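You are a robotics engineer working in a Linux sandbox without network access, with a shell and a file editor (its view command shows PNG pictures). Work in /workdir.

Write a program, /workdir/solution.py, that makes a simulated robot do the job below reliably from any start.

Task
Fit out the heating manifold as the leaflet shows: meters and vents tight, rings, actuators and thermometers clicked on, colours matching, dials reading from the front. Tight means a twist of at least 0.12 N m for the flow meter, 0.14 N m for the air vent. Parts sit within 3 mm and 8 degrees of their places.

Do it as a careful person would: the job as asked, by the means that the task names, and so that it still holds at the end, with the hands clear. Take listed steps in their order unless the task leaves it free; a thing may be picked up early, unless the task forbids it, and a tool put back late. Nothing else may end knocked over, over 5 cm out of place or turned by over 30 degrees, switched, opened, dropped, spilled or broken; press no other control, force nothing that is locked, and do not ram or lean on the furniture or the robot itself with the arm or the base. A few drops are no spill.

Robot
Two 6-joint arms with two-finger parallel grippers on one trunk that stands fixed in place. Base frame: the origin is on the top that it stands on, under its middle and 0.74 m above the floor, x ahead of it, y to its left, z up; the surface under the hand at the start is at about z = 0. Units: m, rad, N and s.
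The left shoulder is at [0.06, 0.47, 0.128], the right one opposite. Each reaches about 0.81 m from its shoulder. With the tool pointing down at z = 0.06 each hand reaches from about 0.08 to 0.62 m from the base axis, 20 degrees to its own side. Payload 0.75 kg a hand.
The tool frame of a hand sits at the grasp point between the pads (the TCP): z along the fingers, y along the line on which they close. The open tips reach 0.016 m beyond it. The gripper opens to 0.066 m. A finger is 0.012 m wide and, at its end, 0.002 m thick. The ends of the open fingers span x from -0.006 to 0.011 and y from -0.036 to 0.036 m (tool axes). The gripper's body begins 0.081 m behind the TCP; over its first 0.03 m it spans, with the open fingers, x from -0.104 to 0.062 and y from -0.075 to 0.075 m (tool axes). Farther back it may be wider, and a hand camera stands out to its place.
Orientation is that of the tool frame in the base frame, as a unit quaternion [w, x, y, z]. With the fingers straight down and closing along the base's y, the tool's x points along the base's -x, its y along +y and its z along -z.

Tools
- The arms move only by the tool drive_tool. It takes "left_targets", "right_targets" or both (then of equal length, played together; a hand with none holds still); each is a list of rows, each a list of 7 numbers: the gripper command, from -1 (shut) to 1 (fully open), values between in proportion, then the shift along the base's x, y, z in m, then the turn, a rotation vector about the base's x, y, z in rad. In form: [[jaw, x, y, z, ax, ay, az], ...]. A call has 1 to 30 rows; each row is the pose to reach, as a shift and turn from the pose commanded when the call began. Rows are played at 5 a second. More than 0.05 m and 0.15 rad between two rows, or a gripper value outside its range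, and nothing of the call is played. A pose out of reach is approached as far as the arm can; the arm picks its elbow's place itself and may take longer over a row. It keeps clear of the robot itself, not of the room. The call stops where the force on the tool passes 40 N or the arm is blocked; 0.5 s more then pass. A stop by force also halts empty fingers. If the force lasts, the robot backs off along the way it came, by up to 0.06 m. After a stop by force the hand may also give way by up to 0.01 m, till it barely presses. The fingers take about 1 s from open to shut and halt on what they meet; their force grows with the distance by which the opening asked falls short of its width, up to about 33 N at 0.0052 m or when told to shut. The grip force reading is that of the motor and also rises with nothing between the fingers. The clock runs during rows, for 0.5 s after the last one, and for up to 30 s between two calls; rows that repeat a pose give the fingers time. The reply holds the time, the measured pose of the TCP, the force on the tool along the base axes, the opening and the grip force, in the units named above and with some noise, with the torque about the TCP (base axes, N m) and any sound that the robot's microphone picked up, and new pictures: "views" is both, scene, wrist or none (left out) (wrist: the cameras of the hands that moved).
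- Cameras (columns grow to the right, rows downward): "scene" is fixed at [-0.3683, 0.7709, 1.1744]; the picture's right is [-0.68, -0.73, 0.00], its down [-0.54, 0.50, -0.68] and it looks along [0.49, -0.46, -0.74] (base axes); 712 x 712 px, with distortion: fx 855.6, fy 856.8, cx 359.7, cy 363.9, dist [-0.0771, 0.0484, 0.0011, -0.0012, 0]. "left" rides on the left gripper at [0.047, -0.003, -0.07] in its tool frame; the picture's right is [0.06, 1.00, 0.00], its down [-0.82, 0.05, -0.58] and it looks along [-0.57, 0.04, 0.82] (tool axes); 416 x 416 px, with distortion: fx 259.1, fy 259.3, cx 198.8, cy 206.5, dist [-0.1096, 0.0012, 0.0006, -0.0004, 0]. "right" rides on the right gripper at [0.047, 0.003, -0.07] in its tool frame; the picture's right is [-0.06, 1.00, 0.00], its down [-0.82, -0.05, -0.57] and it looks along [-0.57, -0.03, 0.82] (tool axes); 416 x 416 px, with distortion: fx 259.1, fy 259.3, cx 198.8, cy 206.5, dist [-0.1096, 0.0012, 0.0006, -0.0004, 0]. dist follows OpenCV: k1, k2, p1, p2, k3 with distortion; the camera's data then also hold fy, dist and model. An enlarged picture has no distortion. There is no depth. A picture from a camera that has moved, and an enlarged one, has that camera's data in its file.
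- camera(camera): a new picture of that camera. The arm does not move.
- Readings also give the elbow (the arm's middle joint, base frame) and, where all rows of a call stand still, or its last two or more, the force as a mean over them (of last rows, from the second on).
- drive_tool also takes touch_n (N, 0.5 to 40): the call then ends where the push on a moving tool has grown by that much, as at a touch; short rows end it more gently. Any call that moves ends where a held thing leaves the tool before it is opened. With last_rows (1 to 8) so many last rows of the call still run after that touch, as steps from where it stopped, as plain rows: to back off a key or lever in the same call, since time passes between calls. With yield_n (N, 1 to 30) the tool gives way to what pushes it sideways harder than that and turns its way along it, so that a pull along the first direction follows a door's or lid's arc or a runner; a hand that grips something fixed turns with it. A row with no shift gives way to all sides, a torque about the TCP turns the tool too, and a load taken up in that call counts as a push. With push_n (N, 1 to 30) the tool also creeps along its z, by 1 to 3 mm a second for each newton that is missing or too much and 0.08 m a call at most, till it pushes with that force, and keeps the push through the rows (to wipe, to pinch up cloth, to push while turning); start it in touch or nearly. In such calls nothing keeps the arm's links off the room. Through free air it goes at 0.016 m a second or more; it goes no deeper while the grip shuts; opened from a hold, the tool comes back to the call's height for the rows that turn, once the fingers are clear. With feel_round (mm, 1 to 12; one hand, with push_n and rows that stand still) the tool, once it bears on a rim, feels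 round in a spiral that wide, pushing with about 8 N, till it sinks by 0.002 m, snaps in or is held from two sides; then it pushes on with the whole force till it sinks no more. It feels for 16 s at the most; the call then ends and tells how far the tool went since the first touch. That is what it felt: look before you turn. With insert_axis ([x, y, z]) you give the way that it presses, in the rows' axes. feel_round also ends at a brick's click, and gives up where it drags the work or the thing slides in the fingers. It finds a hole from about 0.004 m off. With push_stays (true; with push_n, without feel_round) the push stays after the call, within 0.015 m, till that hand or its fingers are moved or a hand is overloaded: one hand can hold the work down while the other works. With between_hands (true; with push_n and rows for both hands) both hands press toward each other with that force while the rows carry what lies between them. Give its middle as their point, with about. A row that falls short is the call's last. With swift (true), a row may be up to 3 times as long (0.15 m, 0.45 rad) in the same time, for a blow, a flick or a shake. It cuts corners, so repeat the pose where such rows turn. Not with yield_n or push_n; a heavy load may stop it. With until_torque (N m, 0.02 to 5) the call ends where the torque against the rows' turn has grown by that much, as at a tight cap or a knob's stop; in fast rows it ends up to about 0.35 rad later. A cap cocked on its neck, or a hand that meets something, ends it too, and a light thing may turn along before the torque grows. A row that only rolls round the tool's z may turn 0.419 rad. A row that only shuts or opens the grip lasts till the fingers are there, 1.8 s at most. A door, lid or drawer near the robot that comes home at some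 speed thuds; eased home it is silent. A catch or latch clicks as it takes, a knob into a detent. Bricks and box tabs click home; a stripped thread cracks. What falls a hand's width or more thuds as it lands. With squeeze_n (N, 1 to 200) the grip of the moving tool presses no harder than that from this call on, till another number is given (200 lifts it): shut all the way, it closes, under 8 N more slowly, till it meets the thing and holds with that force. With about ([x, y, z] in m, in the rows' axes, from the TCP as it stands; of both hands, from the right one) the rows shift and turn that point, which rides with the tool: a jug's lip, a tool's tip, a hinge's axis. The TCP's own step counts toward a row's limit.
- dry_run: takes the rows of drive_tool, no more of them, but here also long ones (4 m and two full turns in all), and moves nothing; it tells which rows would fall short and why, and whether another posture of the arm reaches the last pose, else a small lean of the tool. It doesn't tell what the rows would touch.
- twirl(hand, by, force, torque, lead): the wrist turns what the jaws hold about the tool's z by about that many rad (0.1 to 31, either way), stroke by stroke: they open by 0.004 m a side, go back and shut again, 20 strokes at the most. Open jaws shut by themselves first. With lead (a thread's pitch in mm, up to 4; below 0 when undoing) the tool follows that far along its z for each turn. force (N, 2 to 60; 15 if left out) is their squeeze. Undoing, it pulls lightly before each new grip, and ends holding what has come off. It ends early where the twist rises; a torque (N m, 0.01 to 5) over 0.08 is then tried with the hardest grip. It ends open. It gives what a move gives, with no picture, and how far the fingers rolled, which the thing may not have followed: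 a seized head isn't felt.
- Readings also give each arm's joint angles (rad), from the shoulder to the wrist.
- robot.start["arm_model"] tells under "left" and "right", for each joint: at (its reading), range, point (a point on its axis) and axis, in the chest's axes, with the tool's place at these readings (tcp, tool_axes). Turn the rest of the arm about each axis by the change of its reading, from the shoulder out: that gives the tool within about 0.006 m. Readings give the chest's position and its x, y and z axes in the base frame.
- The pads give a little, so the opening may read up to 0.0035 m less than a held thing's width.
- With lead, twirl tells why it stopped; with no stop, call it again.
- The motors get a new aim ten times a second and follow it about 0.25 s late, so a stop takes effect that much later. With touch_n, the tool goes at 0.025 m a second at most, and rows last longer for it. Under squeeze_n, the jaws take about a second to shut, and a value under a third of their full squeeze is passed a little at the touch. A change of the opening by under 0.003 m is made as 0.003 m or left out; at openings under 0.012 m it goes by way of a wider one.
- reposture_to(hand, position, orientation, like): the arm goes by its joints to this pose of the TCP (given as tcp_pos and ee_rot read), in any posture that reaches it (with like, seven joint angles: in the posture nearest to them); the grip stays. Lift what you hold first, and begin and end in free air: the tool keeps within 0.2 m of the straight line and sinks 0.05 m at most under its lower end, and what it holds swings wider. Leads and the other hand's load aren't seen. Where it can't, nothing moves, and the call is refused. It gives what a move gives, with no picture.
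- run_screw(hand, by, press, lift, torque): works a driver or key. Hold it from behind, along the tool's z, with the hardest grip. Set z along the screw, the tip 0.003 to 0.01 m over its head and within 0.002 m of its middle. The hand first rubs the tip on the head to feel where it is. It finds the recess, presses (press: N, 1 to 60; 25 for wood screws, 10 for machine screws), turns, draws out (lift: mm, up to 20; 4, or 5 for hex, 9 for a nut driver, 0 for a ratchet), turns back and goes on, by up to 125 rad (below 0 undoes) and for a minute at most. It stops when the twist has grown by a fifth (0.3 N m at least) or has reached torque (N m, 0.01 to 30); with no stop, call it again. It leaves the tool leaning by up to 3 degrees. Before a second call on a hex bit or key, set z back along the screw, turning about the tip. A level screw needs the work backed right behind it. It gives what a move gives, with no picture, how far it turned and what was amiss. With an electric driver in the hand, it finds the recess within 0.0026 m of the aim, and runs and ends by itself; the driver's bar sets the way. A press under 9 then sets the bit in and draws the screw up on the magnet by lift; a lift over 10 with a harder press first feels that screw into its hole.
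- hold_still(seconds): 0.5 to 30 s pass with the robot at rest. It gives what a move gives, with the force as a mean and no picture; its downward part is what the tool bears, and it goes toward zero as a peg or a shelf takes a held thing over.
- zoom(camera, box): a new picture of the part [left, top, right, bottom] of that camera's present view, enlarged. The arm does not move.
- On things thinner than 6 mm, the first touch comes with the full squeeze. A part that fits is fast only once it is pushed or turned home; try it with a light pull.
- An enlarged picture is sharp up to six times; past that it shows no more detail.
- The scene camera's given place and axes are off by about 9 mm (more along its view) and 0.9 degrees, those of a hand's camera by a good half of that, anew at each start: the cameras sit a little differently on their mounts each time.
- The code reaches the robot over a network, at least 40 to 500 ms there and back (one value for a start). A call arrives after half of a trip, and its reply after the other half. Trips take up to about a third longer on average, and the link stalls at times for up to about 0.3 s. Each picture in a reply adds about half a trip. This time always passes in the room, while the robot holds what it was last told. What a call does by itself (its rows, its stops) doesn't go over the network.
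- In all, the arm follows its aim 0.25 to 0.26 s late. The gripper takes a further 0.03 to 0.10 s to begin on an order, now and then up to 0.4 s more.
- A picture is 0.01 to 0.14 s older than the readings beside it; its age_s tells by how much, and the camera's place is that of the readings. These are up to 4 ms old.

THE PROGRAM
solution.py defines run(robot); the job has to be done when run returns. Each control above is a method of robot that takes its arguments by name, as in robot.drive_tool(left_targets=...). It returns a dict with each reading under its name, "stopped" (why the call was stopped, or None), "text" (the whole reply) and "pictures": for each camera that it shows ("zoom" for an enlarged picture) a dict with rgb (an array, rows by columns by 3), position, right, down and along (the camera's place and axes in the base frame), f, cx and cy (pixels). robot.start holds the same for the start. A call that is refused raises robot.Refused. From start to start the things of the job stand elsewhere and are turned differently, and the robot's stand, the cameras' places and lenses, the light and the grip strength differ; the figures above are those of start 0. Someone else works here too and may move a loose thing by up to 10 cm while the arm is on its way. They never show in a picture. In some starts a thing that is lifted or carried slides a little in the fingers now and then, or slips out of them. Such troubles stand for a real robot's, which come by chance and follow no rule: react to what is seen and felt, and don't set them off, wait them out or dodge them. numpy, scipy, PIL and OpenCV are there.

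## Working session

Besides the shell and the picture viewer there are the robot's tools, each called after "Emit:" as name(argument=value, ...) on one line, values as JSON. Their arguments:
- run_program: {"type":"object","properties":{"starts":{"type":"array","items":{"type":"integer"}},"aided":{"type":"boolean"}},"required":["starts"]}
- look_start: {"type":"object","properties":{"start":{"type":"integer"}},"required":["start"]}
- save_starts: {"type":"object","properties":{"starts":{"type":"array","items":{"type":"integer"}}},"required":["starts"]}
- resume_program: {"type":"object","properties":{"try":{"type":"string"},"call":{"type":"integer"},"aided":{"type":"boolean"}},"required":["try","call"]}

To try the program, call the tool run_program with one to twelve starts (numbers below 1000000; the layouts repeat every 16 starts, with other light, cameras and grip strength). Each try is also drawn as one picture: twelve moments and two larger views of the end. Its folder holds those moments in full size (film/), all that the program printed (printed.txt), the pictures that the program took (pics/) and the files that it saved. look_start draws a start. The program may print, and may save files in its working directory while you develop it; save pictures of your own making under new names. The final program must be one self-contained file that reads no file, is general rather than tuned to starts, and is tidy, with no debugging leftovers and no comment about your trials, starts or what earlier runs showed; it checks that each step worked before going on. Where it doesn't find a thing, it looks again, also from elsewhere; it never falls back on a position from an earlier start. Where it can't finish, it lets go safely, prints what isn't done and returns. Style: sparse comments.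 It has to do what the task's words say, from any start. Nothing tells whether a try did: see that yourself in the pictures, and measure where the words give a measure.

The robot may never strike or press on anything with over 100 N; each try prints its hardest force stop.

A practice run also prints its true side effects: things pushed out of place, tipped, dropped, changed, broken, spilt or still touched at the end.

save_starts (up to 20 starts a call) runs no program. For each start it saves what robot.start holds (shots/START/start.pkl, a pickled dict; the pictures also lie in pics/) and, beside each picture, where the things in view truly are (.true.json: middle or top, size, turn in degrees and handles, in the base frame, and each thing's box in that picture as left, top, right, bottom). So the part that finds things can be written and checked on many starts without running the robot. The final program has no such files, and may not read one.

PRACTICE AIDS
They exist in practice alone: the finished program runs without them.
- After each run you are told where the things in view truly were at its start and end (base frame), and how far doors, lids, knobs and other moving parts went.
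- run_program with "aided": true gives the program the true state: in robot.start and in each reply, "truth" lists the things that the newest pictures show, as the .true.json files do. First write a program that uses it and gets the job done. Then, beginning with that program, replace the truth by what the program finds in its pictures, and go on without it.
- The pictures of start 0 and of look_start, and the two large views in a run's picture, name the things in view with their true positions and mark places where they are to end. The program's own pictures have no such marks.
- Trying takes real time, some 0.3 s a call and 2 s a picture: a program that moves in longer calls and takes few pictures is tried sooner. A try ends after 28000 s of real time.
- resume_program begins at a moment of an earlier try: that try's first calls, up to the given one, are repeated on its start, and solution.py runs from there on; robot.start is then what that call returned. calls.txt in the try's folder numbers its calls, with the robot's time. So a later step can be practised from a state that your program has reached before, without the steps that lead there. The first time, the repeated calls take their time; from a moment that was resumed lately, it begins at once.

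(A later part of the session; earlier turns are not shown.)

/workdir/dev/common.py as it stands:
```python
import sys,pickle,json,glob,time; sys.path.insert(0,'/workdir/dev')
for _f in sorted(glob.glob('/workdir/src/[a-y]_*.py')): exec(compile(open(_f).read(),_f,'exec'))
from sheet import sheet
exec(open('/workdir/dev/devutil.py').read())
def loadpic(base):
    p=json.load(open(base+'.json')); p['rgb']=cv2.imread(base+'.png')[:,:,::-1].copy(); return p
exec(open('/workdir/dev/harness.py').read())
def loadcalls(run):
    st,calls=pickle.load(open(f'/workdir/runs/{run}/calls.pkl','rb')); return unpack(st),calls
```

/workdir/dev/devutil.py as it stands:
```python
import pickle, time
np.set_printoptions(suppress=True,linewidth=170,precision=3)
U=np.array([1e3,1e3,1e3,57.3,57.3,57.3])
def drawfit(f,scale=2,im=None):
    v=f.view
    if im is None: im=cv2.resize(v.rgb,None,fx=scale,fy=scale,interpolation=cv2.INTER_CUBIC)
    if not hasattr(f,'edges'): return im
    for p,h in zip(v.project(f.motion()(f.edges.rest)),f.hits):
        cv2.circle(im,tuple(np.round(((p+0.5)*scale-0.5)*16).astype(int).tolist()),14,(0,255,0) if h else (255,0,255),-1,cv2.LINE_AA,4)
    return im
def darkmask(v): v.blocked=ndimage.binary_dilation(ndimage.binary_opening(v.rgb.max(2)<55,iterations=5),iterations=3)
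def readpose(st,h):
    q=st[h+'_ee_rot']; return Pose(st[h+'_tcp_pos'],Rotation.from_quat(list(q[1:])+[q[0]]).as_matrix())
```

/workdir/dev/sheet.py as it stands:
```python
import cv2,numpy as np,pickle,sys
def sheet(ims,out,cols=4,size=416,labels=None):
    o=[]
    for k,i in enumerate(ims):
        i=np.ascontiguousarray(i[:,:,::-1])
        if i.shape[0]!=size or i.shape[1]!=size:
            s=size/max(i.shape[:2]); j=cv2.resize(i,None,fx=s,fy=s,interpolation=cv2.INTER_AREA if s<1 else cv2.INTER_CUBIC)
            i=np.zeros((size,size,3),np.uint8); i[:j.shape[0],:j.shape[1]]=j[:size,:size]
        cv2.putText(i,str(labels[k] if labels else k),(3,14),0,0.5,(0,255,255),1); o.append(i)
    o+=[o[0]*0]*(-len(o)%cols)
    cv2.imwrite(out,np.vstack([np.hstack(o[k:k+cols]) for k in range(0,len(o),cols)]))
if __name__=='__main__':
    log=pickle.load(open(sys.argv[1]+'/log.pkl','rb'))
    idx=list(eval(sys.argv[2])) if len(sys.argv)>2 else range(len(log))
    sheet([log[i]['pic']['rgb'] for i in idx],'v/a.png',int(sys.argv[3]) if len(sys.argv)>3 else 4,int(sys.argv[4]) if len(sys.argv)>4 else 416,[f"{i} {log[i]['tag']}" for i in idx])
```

View /workdir/runs/041_start2010/film.png

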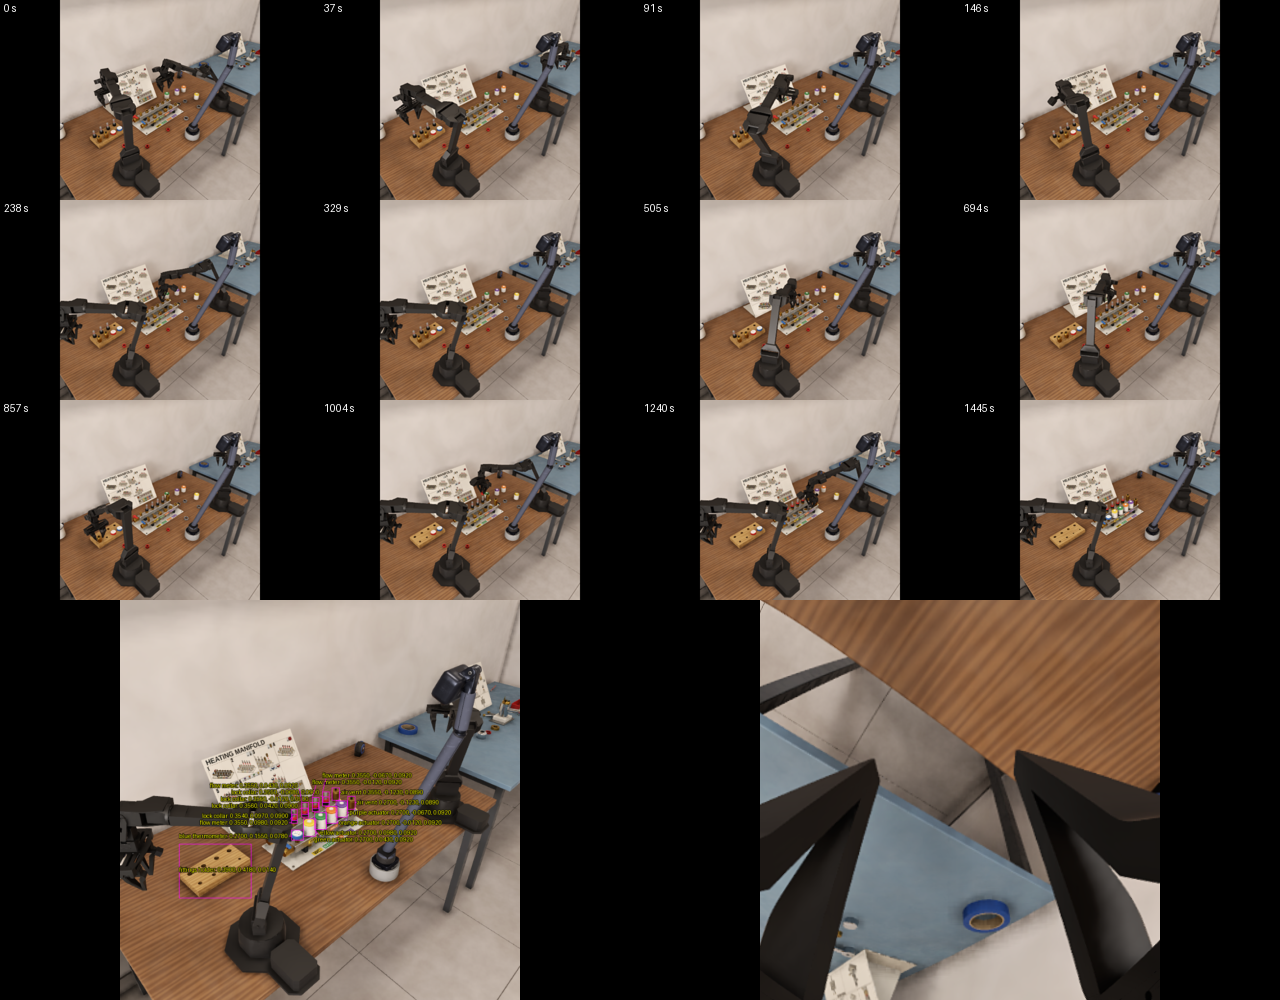

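```bash
cd /workdir; ls runs/041_start2010/pics | tail -6; cat > dev/lastpics.py <<'E'
import sys,glob,cv2,numpy as np
def last(run,n):
    return sorted(glob.glob(f'/workdir/runs/{run}/pics/*.png'),key=lambda f:int(f.split('/')[-1].split('_')[0]))[-n:]
n=int(sys.argv[1]); ims=[]
for run in sys.argv[2:]:
    for f in last(run,n):
        im=cv2.resize(cv2.imread(f),(416,416)); cv2.putText(im,run[-6:]+' '+f.split('/')[-1],(5,15),0,0.5,(0,255,255),1); ims.append(im)
c=4
while len(ims)%c: ims.append(np.zeros_like(ims[0]))
cv2.imwrite('/workdir/v/a.png',np.vstack([np.hstack(ims[i:i+c]) for i in range(0,len(ims),c)]))
E
python dev/lastpics.py 2 041_start2010 041_start2005
```

```text
985_right.json
985_right.png
993_right.json
993_right.png
994_right.json
994_right.png
```

View /workdir/v/a.png

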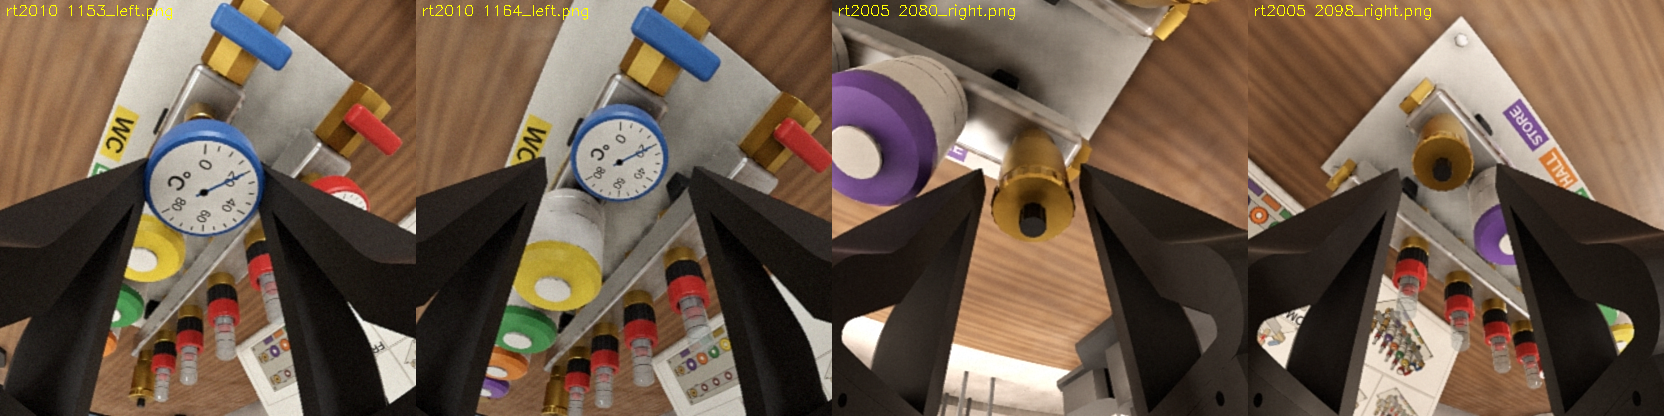

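View /workdir/runs/041_start2003/film.png

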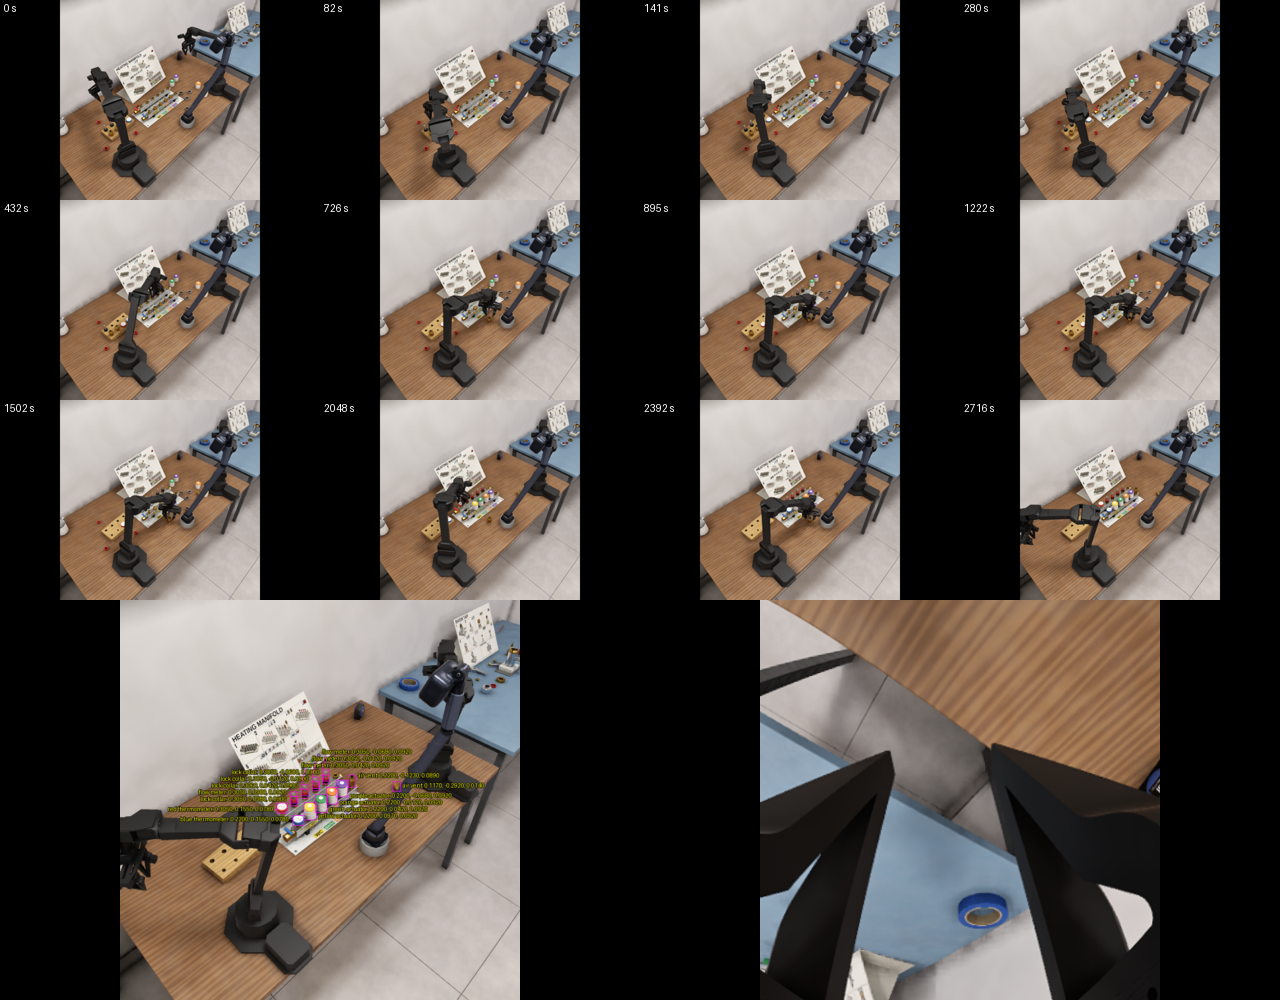

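```bash
cd /workdir; cat > dev/pics.py <<'E'
import sys,glob,cv2,numpy as np
# pics.py run first last step
run=sys.argv[1]; a,b,st=map(int,sys.argv[2:5]); size=int(sys.argv[5]) if len(sys.argv)>5 else 260
fs=sorted(glob.glob(f'/workdir/runs/{run}/pics/*.png'),key=lambda f:int(f.split('/')[-1].split('_')[0]))
fs=[f for f in fs if a<=int(f.split('/')[-1].split('_')[0])<=b][::st]; ims=[]
for f in fs:
    im=cv2.resize(cv2.imread(f),(size,size),interpolation=cv2.INTER_AREA); cv2.putText(im,f.split('/')[-1][:-4],(5,15),0,0.5,(0,255,255),1); ims.append(im)
c=1600//size
while len(ims)%c: ims.append(np.zeros_like(ims[0]))
cv2.imwrite('/workdir/v/a.png',np.vstack([np.hstack(ims[i:i+c]) for i in range(0,len(ims),c)])); print(len(fs))
E
awk '$2>560 && $2<900 && $4=="camera"{printf "%s:%s ", $1,$2}' runs/041_start2003/calls.txt; echo; python dev/pics.py 041_start2003 400 680 1
```

```text
448:564.0 449:564.1 452:572.4 453:572.6 476:596.3 477:596.4 497:616.5 498:616.6 518:636.5 519:636.6 542:657.1 543:657.2 546:661.9 555:674.1 556:674.2 563:681.5 564:681.6 569:685.0 570:685.1 579:694.3 580:694.4 590:705.0 591:705.1 596:708.2 597:708.3 605:716.6 606:716.8 613:724.5 614:724.6 619:728.1 620:728.2 630:738.1 631:738.3 638:745.7 639:745.8 644:749.3 645:749.4 653:757.9 654:758.0 661:765.4 662:765.6 667:768.8 668:768.9 676:777.4 677:777.5 684:785.0 685:785.1 690:788.4 691:788.6 699:796.7 700:796.9 708:805.3 709:805.4 714:808.8 715:808.9 723:816.9 724:817.1 731:824.3 732:824.5 737:827.8 738:827.9 746:836.3 747:836.4 754:844.1 755:844.2 760:847.4 761:847.5 772:858.6 773:858.7 780:866.4 781:866.5 786:869.9 787:870.0 796:879.4 797:879.5 805:888.1 806:888.3 811:891.2 812:891.4 
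43
```

View /workdir/v/a.png

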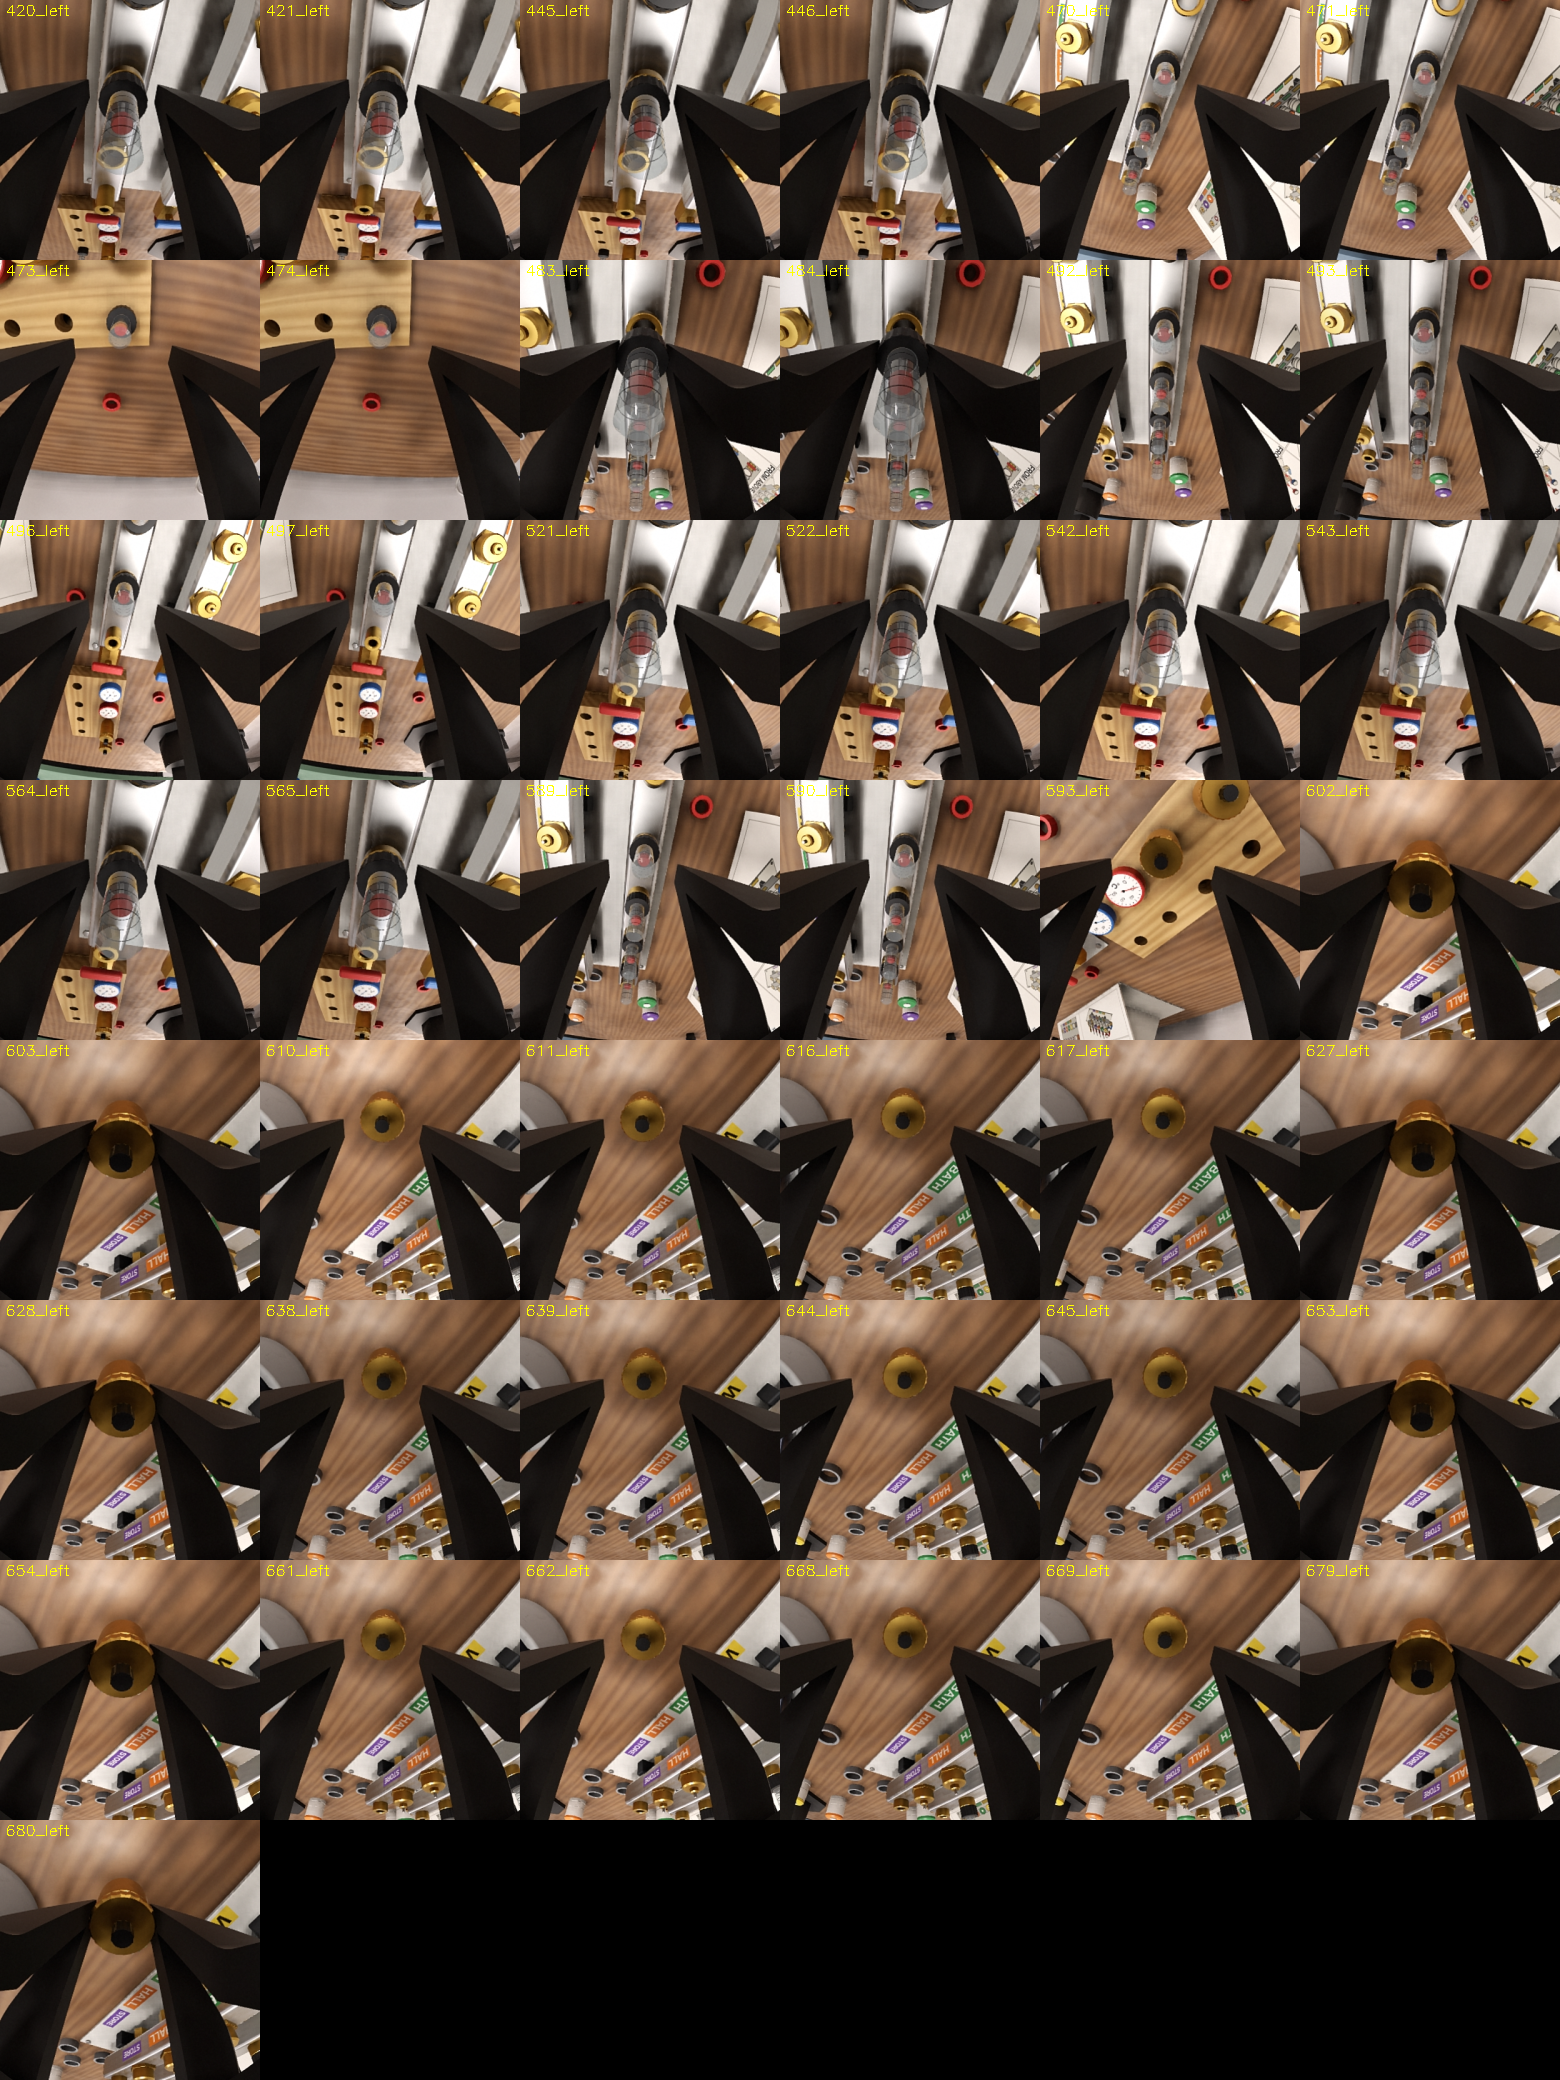

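```bash
cd /workdir; export OMP_NUM_THREADS=1 OPENBLAS_NUM_THREADS=1; cat dev/cases.py; ls runs | grep -E "^03[5-8]"; python dev/pics.py 041_start2003 1040 2700 22 200
```

```text
exec(open('/workdir/dev/common.py').read())
import os,re
Arm.permits=lambda a,tool,op: a.cramp(tool)<0.0
def fixw(w):
    w.__dict__.setdefault('shunned',[]); w.shunned=[]; w.letdowns=[]; w.__dict__.setdefault('lost',{k:([w.last_seen[k]] if k in w.__dict__.get('last_seen',{}) else []) for k in KINDS}); return w
def cks(r): return sorted(int(f.split('_')[-1][:-4]) for f in glob.glob(f'/workdir/runs/{r}/ck_*.pkl'))
def stuck(pat):
    """(run, call, job, site, thing) for each first 'cannot be taken' of a thing that had been found"""
    for f in sorted(glob.glob(f'/workdir/runs/{pat}*/log.txt')):
        r=f.split('/')[-2]; L=open(f).read().split('\n'); seen=[]
        for i,l in enumerate(L):
            if 'can be taken' not in l or ' lose ' not in L[i-1]: continue
            m=re.search(r'\[(\d+) .*lose (.*?)@\[(.*?)\] tilt (\d+)',L[i-1]); p=np.array(m[3].split(),float)/1000
            if any(norm(p-q)<0.015 for q in seen): continue
            seen.append(p); n=int(m[1])
            job=load(f'/workdir/runs/{r}/ck_{max(c for c in cks(r) if c<=n)}.pkl')
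            w=job.world
            if not any(norm(t.pose.p-p)<0.004 for t in w.things):
                c=max(c for c in (int(os.path.basename(g)[:-4]) for g in glob.glob(f'/workdir/runs/{r}/v/*[0-9].pkl')) if c<=n)
                w,view,hand=load(f'/workdir/runs/{r}/v/{c}.pkl'); w.survey(view,hand); job.world=w
            t=min(w.things,key=lambda t:norm(t.pose.p-p))
            if norm(t.pose.p-p)>0.004: print('??',r,n); continue
            yield r,n,job,next(s for s in fixw(w).sites if s.kind is t.kind and not s.done),t
def topview(job,t,size=330,span=0.36):
    w=job.world; eye=t.middle+EZ*3; g=(np.arange(size)/size-0.5)*span
    pts=np.stack(np.meshgrid(-g,-g,indexing='ij'),-1).reshape(-1,2); d=np.c_[pts,np.full(len(pts),-3.0)]; d/=np.linalg.norm(d,axis=1)[:,None]
    depth,stuff,own=cast(w.bodies()+w.robot,eye,d)
    im=np.array([c[1] for c in COLOURS.values()],np.uint8)[stuff].reshape(size,size,3).copy()
    cv2.circle(im,(size//2,size//2),int(0.045/span*size),(0,255,0),1); return im
035_start1
037_start1009
037_start1025
037_start1041
037_start1057
037_start1073
037_start1089
037_start1105
037_start1121
038_start1200
038_start1201
038_start1202
038_start1203
038_start1204
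038_start1205
038_start1206
038_start1209
038_start1213
038_start1214
038_start1215
038_start1217
17
```

View /workdir/v/a.png

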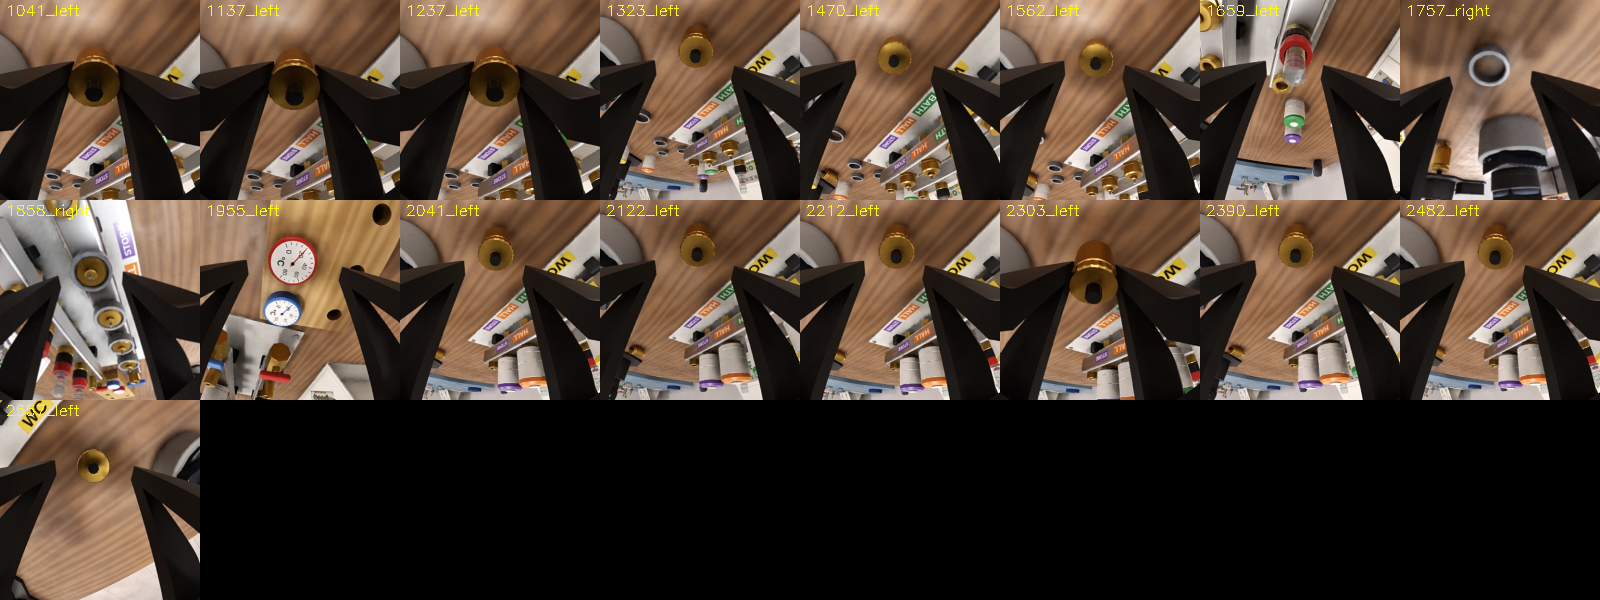

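```bash
cd /workdir; python dev/pics.py 041_start2003 1335 1470 1 260
```

```text
20
```

View /workdir/v/a.png

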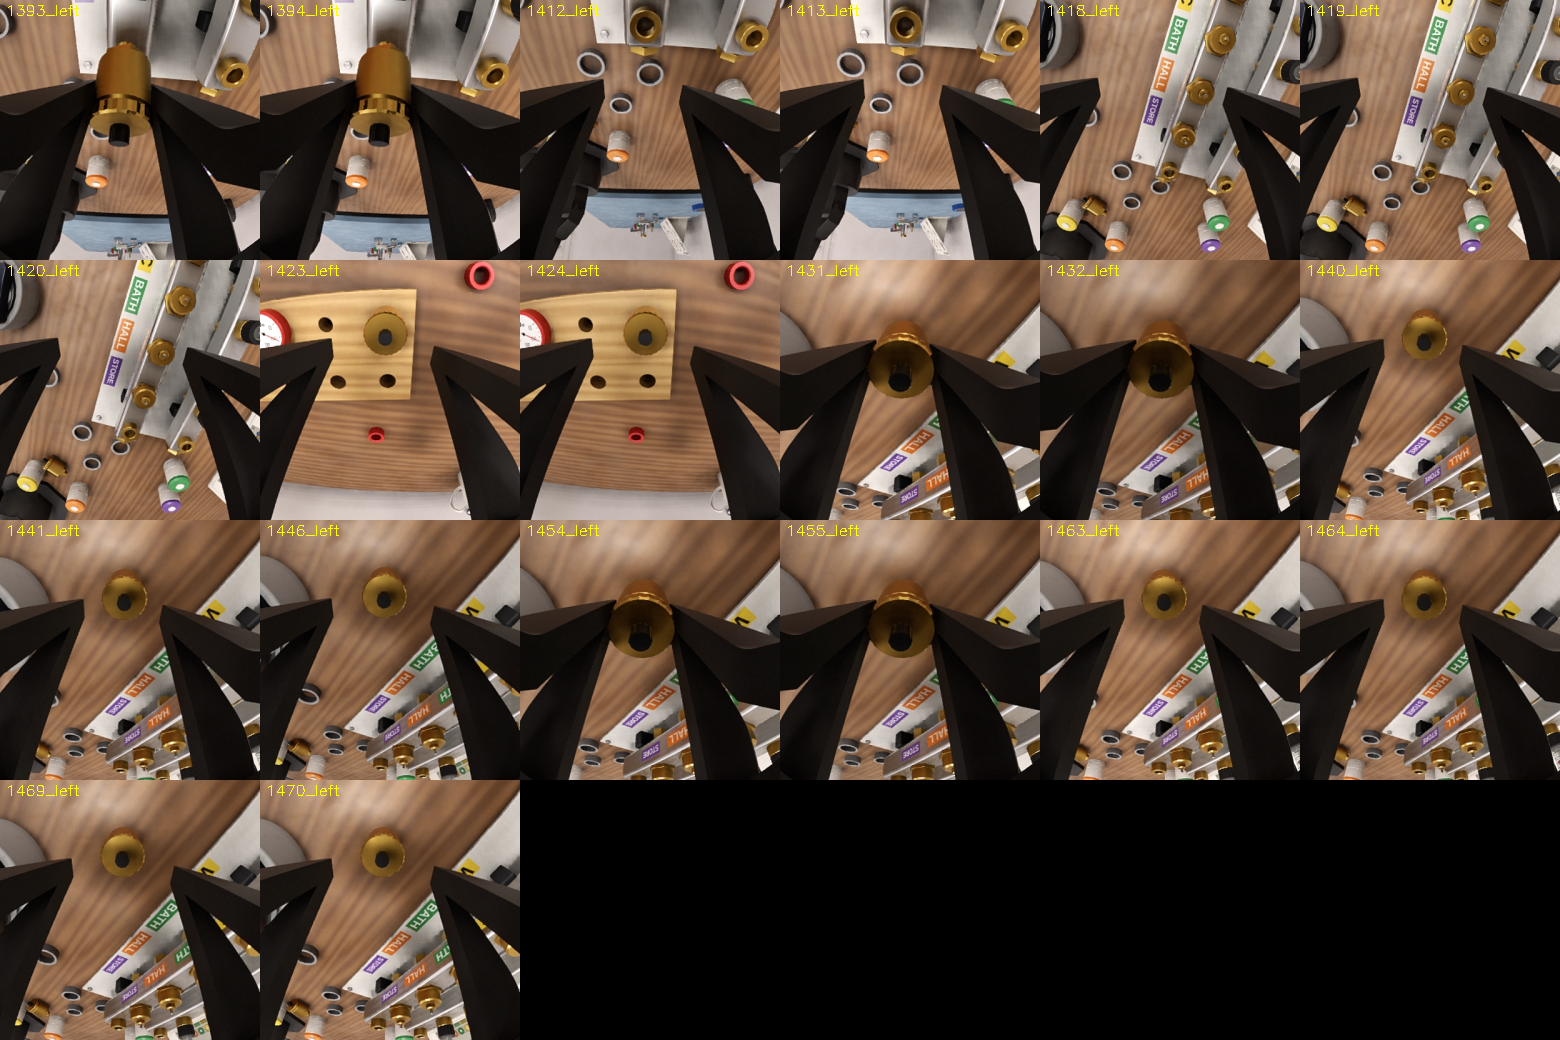

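```bash
cd /workdir; export OMP_NUM_THREADS=1 OPENBLAS_NUM_THREADS=1; python dev/pics.py 041_start2003 1295 1394 1 400; cat dev/common.py; grep -hE "=====|choose|set down|insert " runs/038_start1203/log.txt | sed -n 13,34p | cut -c1-210;  grep -hE "=====|choose|set down|insert " runs/038_start1205/log.txt | sed -n 13,40p | cut -c1-210
```

```text
13
import sys,pickle,json,glob,time; sys.path.insert(0,'/workdir/dev')
for _f in sorted(glob.glob('/workdir/src/[a-y]_*.py')): exec(compile(open(_f).read(),_f,'exec'))
from sheet import sheet
exec(open('/workdir/dev/devutil.py').read())
def loadpic(base):
    p=json.load(open(base+'.json')); p['rgb']=cv2.imread(base+'.png')[:,:,::-1].copy(); return p
exec(open('/workdir/dev/harness.py').read())
def loadcalls(run):
    st,calls=pickle.load(open(f'/workdir/runs/{run}/calls.pkl','rb')); return unpack(st),calls
[529 645s] ===== air vent on the supply bar real 727
[530 645s] choose air vent@[263.7 400.4  16.9] tilt 1 L [265.  398.3  63.4] yaw 315 tilt 1 q [ 0.37 -0.23  2.41 -0.04  0.95 -0.43]
[541 661s]    set down [100.  40.  -0.] L [100.6  37.2  46.3] yaw 285 tilt 0 q [ 1.45  0.42  1.61 -0.02  1.11  0.12]
[550 668s] choose air vent@[99.6 40.9  0.2] tilt 0 R [99.  43.3 46.7] yaw 105 tilt 0 q [ 1.46  0.63  1.25 -0.02  1.29 -0.32]
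[564 692s]    insert [ 288.3 -113.8   64. ] R [ 288.6 -110.8  110.6] yaw 90 tilt 0 q [ 0.96  0.3   1.57 -0.02  1.3  -0.56]
[655 780s] ===== air vent on the return bar real 868
[656 780s] choose air vent@[258.  453.1  18.8] tilt 0 L [260.5 453.1  65.3] yaw 0 tilt 0 q [ 0.13 -0.29  2.46 -0.02  0.97  0.11]
[667 800s]    set down [100.  40.   0.] L [100.7  38.2  45.8] yaw 285 tilt 0 q [ 1.45  0.42  1.61 -0.02  1.11  0.12]
[676 807s] choose air vent@[100.4  40.9   0.1] tilt 0 R [99.8 43.3 46.6] yaw 105 tilt 0 q [ 1.46  0.63  1.25 -0.02  1.29 -0.33]
[688 829s]    insert [ 203.3 -113.9   64. ] R [ 204.1 -111.4  110.6] yaw 75 tilt 0 q [ 1.14  0.17  1.76 -0.02  1.24 -0.12]
[785 920s] ===== lock collar for purple real 1012
[786 920s] choose lock collar@[170.2 321.3  -0.7] tilt 0 L [170.2 321.   20.2] yaw 285 tilt 11 q [ 0.81 -0.33  2.71  0.15  0.59 -0.65]
[797 941s]    insert [288.3 -58.3  84. ] L [288.5 -58.5 103.6] yaw 285 tilt 11 q [ 1.14  0.78  0.79  0.02  1.37 -0.2 ]
[809 955s] ===== lock collar for orange real 1047
[809 955s] choose lock collar@[432.9 450.3  -0.7] tilt 0 L [435.4 450.3  18.8] yaw 0 tilt 0 q [ 0.09  0.32  1.88 -0.02  0.94  0.06]
[821 976s]    insert [288.2  -3.3  84. ] L [286.7  -4.9 103.5] yaw 225 tilt 0 q [ 1.11  0.72  0.89 -0.02  1.52 -1.27]
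[832 989s] ===== lock collar for green real 1082
[833 989s] choose lock collar@[212.1 536.1  -0.7] tilt 0 L [214.5 536.7  18.8] yaw 15 tilt 0 q [-0.31 -0.29  2.66 -0.02  0.77 -0.07]
[845 1009s]    insert [288.2  51.7  84. ] L [287.4  50.2 102.2] yaw 240 tilt 0 q [ 1.07  0.52  1.25 -0.03  1.37 -1.05]
[855 1020s] ===== lock collar for yellow real 1110
[855 1020s] choose lock collar@[347.3 150.9  -0.8] tilt 0 L [348.4 152.8  20.8] yaw 240 tilt 26 q [ 0.63  0.45  1.73  0.52  0.98 -1.79]
[865 1036s]    set down [433.5 381.7   4.5] L [440.3 380.   23.9] yaw 345 tilt 0 q [ 0.26  0.35  1.81 -0.02  0.98 -0.03]
[434 726s] choose flow meter@[373.9 354.1  17.9] tilt 0 L [376.3 353.5  48.4] yaw 345 tilt 0 q [ 0.26  0.16  2.01  0.02  1.02 -0.02]
[444 750s]    insert [334.2  22.6  66. ] L [334.1  20.4  95.5] yaw 270 tilt 0 q [ 0.95  0.63  1.08  0.01  1.47 -0.63]
[543 886s] ===== air vent on the supply bar real 884
[544 886s] choose air vent@[305.6 309.3  18.4] tilt 0 L [308.  308.7  64.9] yaw 345 tilt 0 q [ 0.46 -0.01  2.17  0.02  1.03  0.18]
[553 906s]    set down [100.  60.   0.] L [100.6  57.2  45.3] yaw 285 tilt 0 q [1.39 0.27 1.84 0.02 1.06 0.07]
[565 920s] choose air vent@[98.6 59.1  0.4] tilt 0 R [99.2 61.5 46.9] yaw 75 tilt 0 q [1.46 0.81 0.89 0.03 1.39 0.12]
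[578 950s]    insert [ 333.  -197.9   64. ] R [ 332.9 -195.9  109.2] yaw 90 tilt 0 q [ 0.79  0.24  1.65  0.03  1.21 -0.82]
[672 1075s] ===== air vent on the return bar real 1059
[673 1075s] choose air vent@[314.1 362.4  18.5] tilt 0 L [316.5 361.8  65. ] yaw 345 tilt 0 q [ 0.28 -0.05  2.21  0.02  1.02  0.01]
[685 1099s]    set down [100.  60.   0.] L [100.4  58.   45.4] yaw 285 tilt 0 q [1.39 0.27 1.85 0.02 1.06 0.07]
[694 1110s] choose air vent@[100.7  60.4   0.4] tilt 0 R [101.4  62.9  46.9] yaw 75 tilt 0 q [1.46 0.82 0.88 0.03 1.4  0.11]
[708 1140s]    insert [ 248.  -197.4   64. ] R [ 249.5 -194.6  112.3] yaw 60 tilt 0 q [ 0.96  0.07  1.87  0.03  1.15 -0.13]
[803 1267s] ===== lock collar for purple real 1218
[805 1267s] choose lock collar@[445.  114.   -0.7] tilt 0 L [443.8 118.5  18.8] yaw 105 tilt 11 q [0.62 0.61 1.39 0.17 1.03 2.36]
[821 1302s]    set down [120.  -60.   -0.7] L [119.8 -65.3  17.6] yaw 270 tilt 11 q [ 1.41  0.86  0.94 -0.01  1.58 -0.17]
[831 1313s] choose lock collar@[119.2 -60.1  -0.7] tilt 0 R [119.8 -57.7  18.8] yaw 75 tilt 0 q [1.39 0.44 1.66 0.03 1.   0.04]
[843 1341s]    insert [ 333.3 -142.4   84. ] R [ 333.1 -140.4  102.7] yaw 90 tilt 0 q [ 0.88  0.38  1.46  0.03  1.26 -0.73]
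[856 1359s] ===== lock collar for orange real 1294
[857 1359s] choose lock collar@[124.7 273.9  -0.7] tilt 0 L [125.9 271.7  18.8] yaw 300 tilt 0 q [ 1.08 -0.23  2.61  0.02  0.81  0.02]
[868 1385s]    set down [119.5 142.    1.3] L [119.8 139.8  19.4] yaw 285 tilt 0 q [ 1.29  0.12  2.18  0.02  0.88 -0.03]
[879 1396s] choose lock collar@[118.7 142.6  -0.4] tilt 0 L [119.3 140.2  19.1] yaw 285 tilt 0 q [ 1.29  0.12  2.18  0.02  0.88 -0.03]
[891 1414s]    set down [120.   20.   -0.7] L [120.5  17.7  18. ] yaw 285 tilt 0 q [1.36 0.44 1.68 0.02 1.06 0.04]
[900 1425s] choose lock collar@[119.4  18.7  -0.4] tilt 0 R [118.7  21.2  19.1] yaw 105 tilt 0 q [ 1.42  0.68  1.23  0.03  1.19 -0.45]
[914 1455s]    insert [333.6 -87.4  84. ] R [333.1 -86.7 102.7] yaw 120 tilt 0 q [ 0.95  0.53  1.22  0.02  1.36 -1.19]
[925 1471s] ===== lock collar for green real 1385
[928 1471s] choose lock collar@[176.8 334.9  -0.5] tilt 0 L [176.9 335.2  20.4] yaw 60 tilt 11 q [ 0.86 -0.24  2.63 -0.23  0.88  2.07]
[937 1492s] choose lock collar@[220.9 397.3  -0.5] tilt 0 L [221.2 397.3  20.4] yaw 0 tilt 11 q [ 0.31 -0.37  2.74 -0.09  0.63  0.38]
[948 1511s]    insert [333.9 -32.4  84. ] L [334.3 -31.6 103.1] yaw 240 tilt 11 q [ 0.94  0.75  0.85  0.2   1.5  -1.18]
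```

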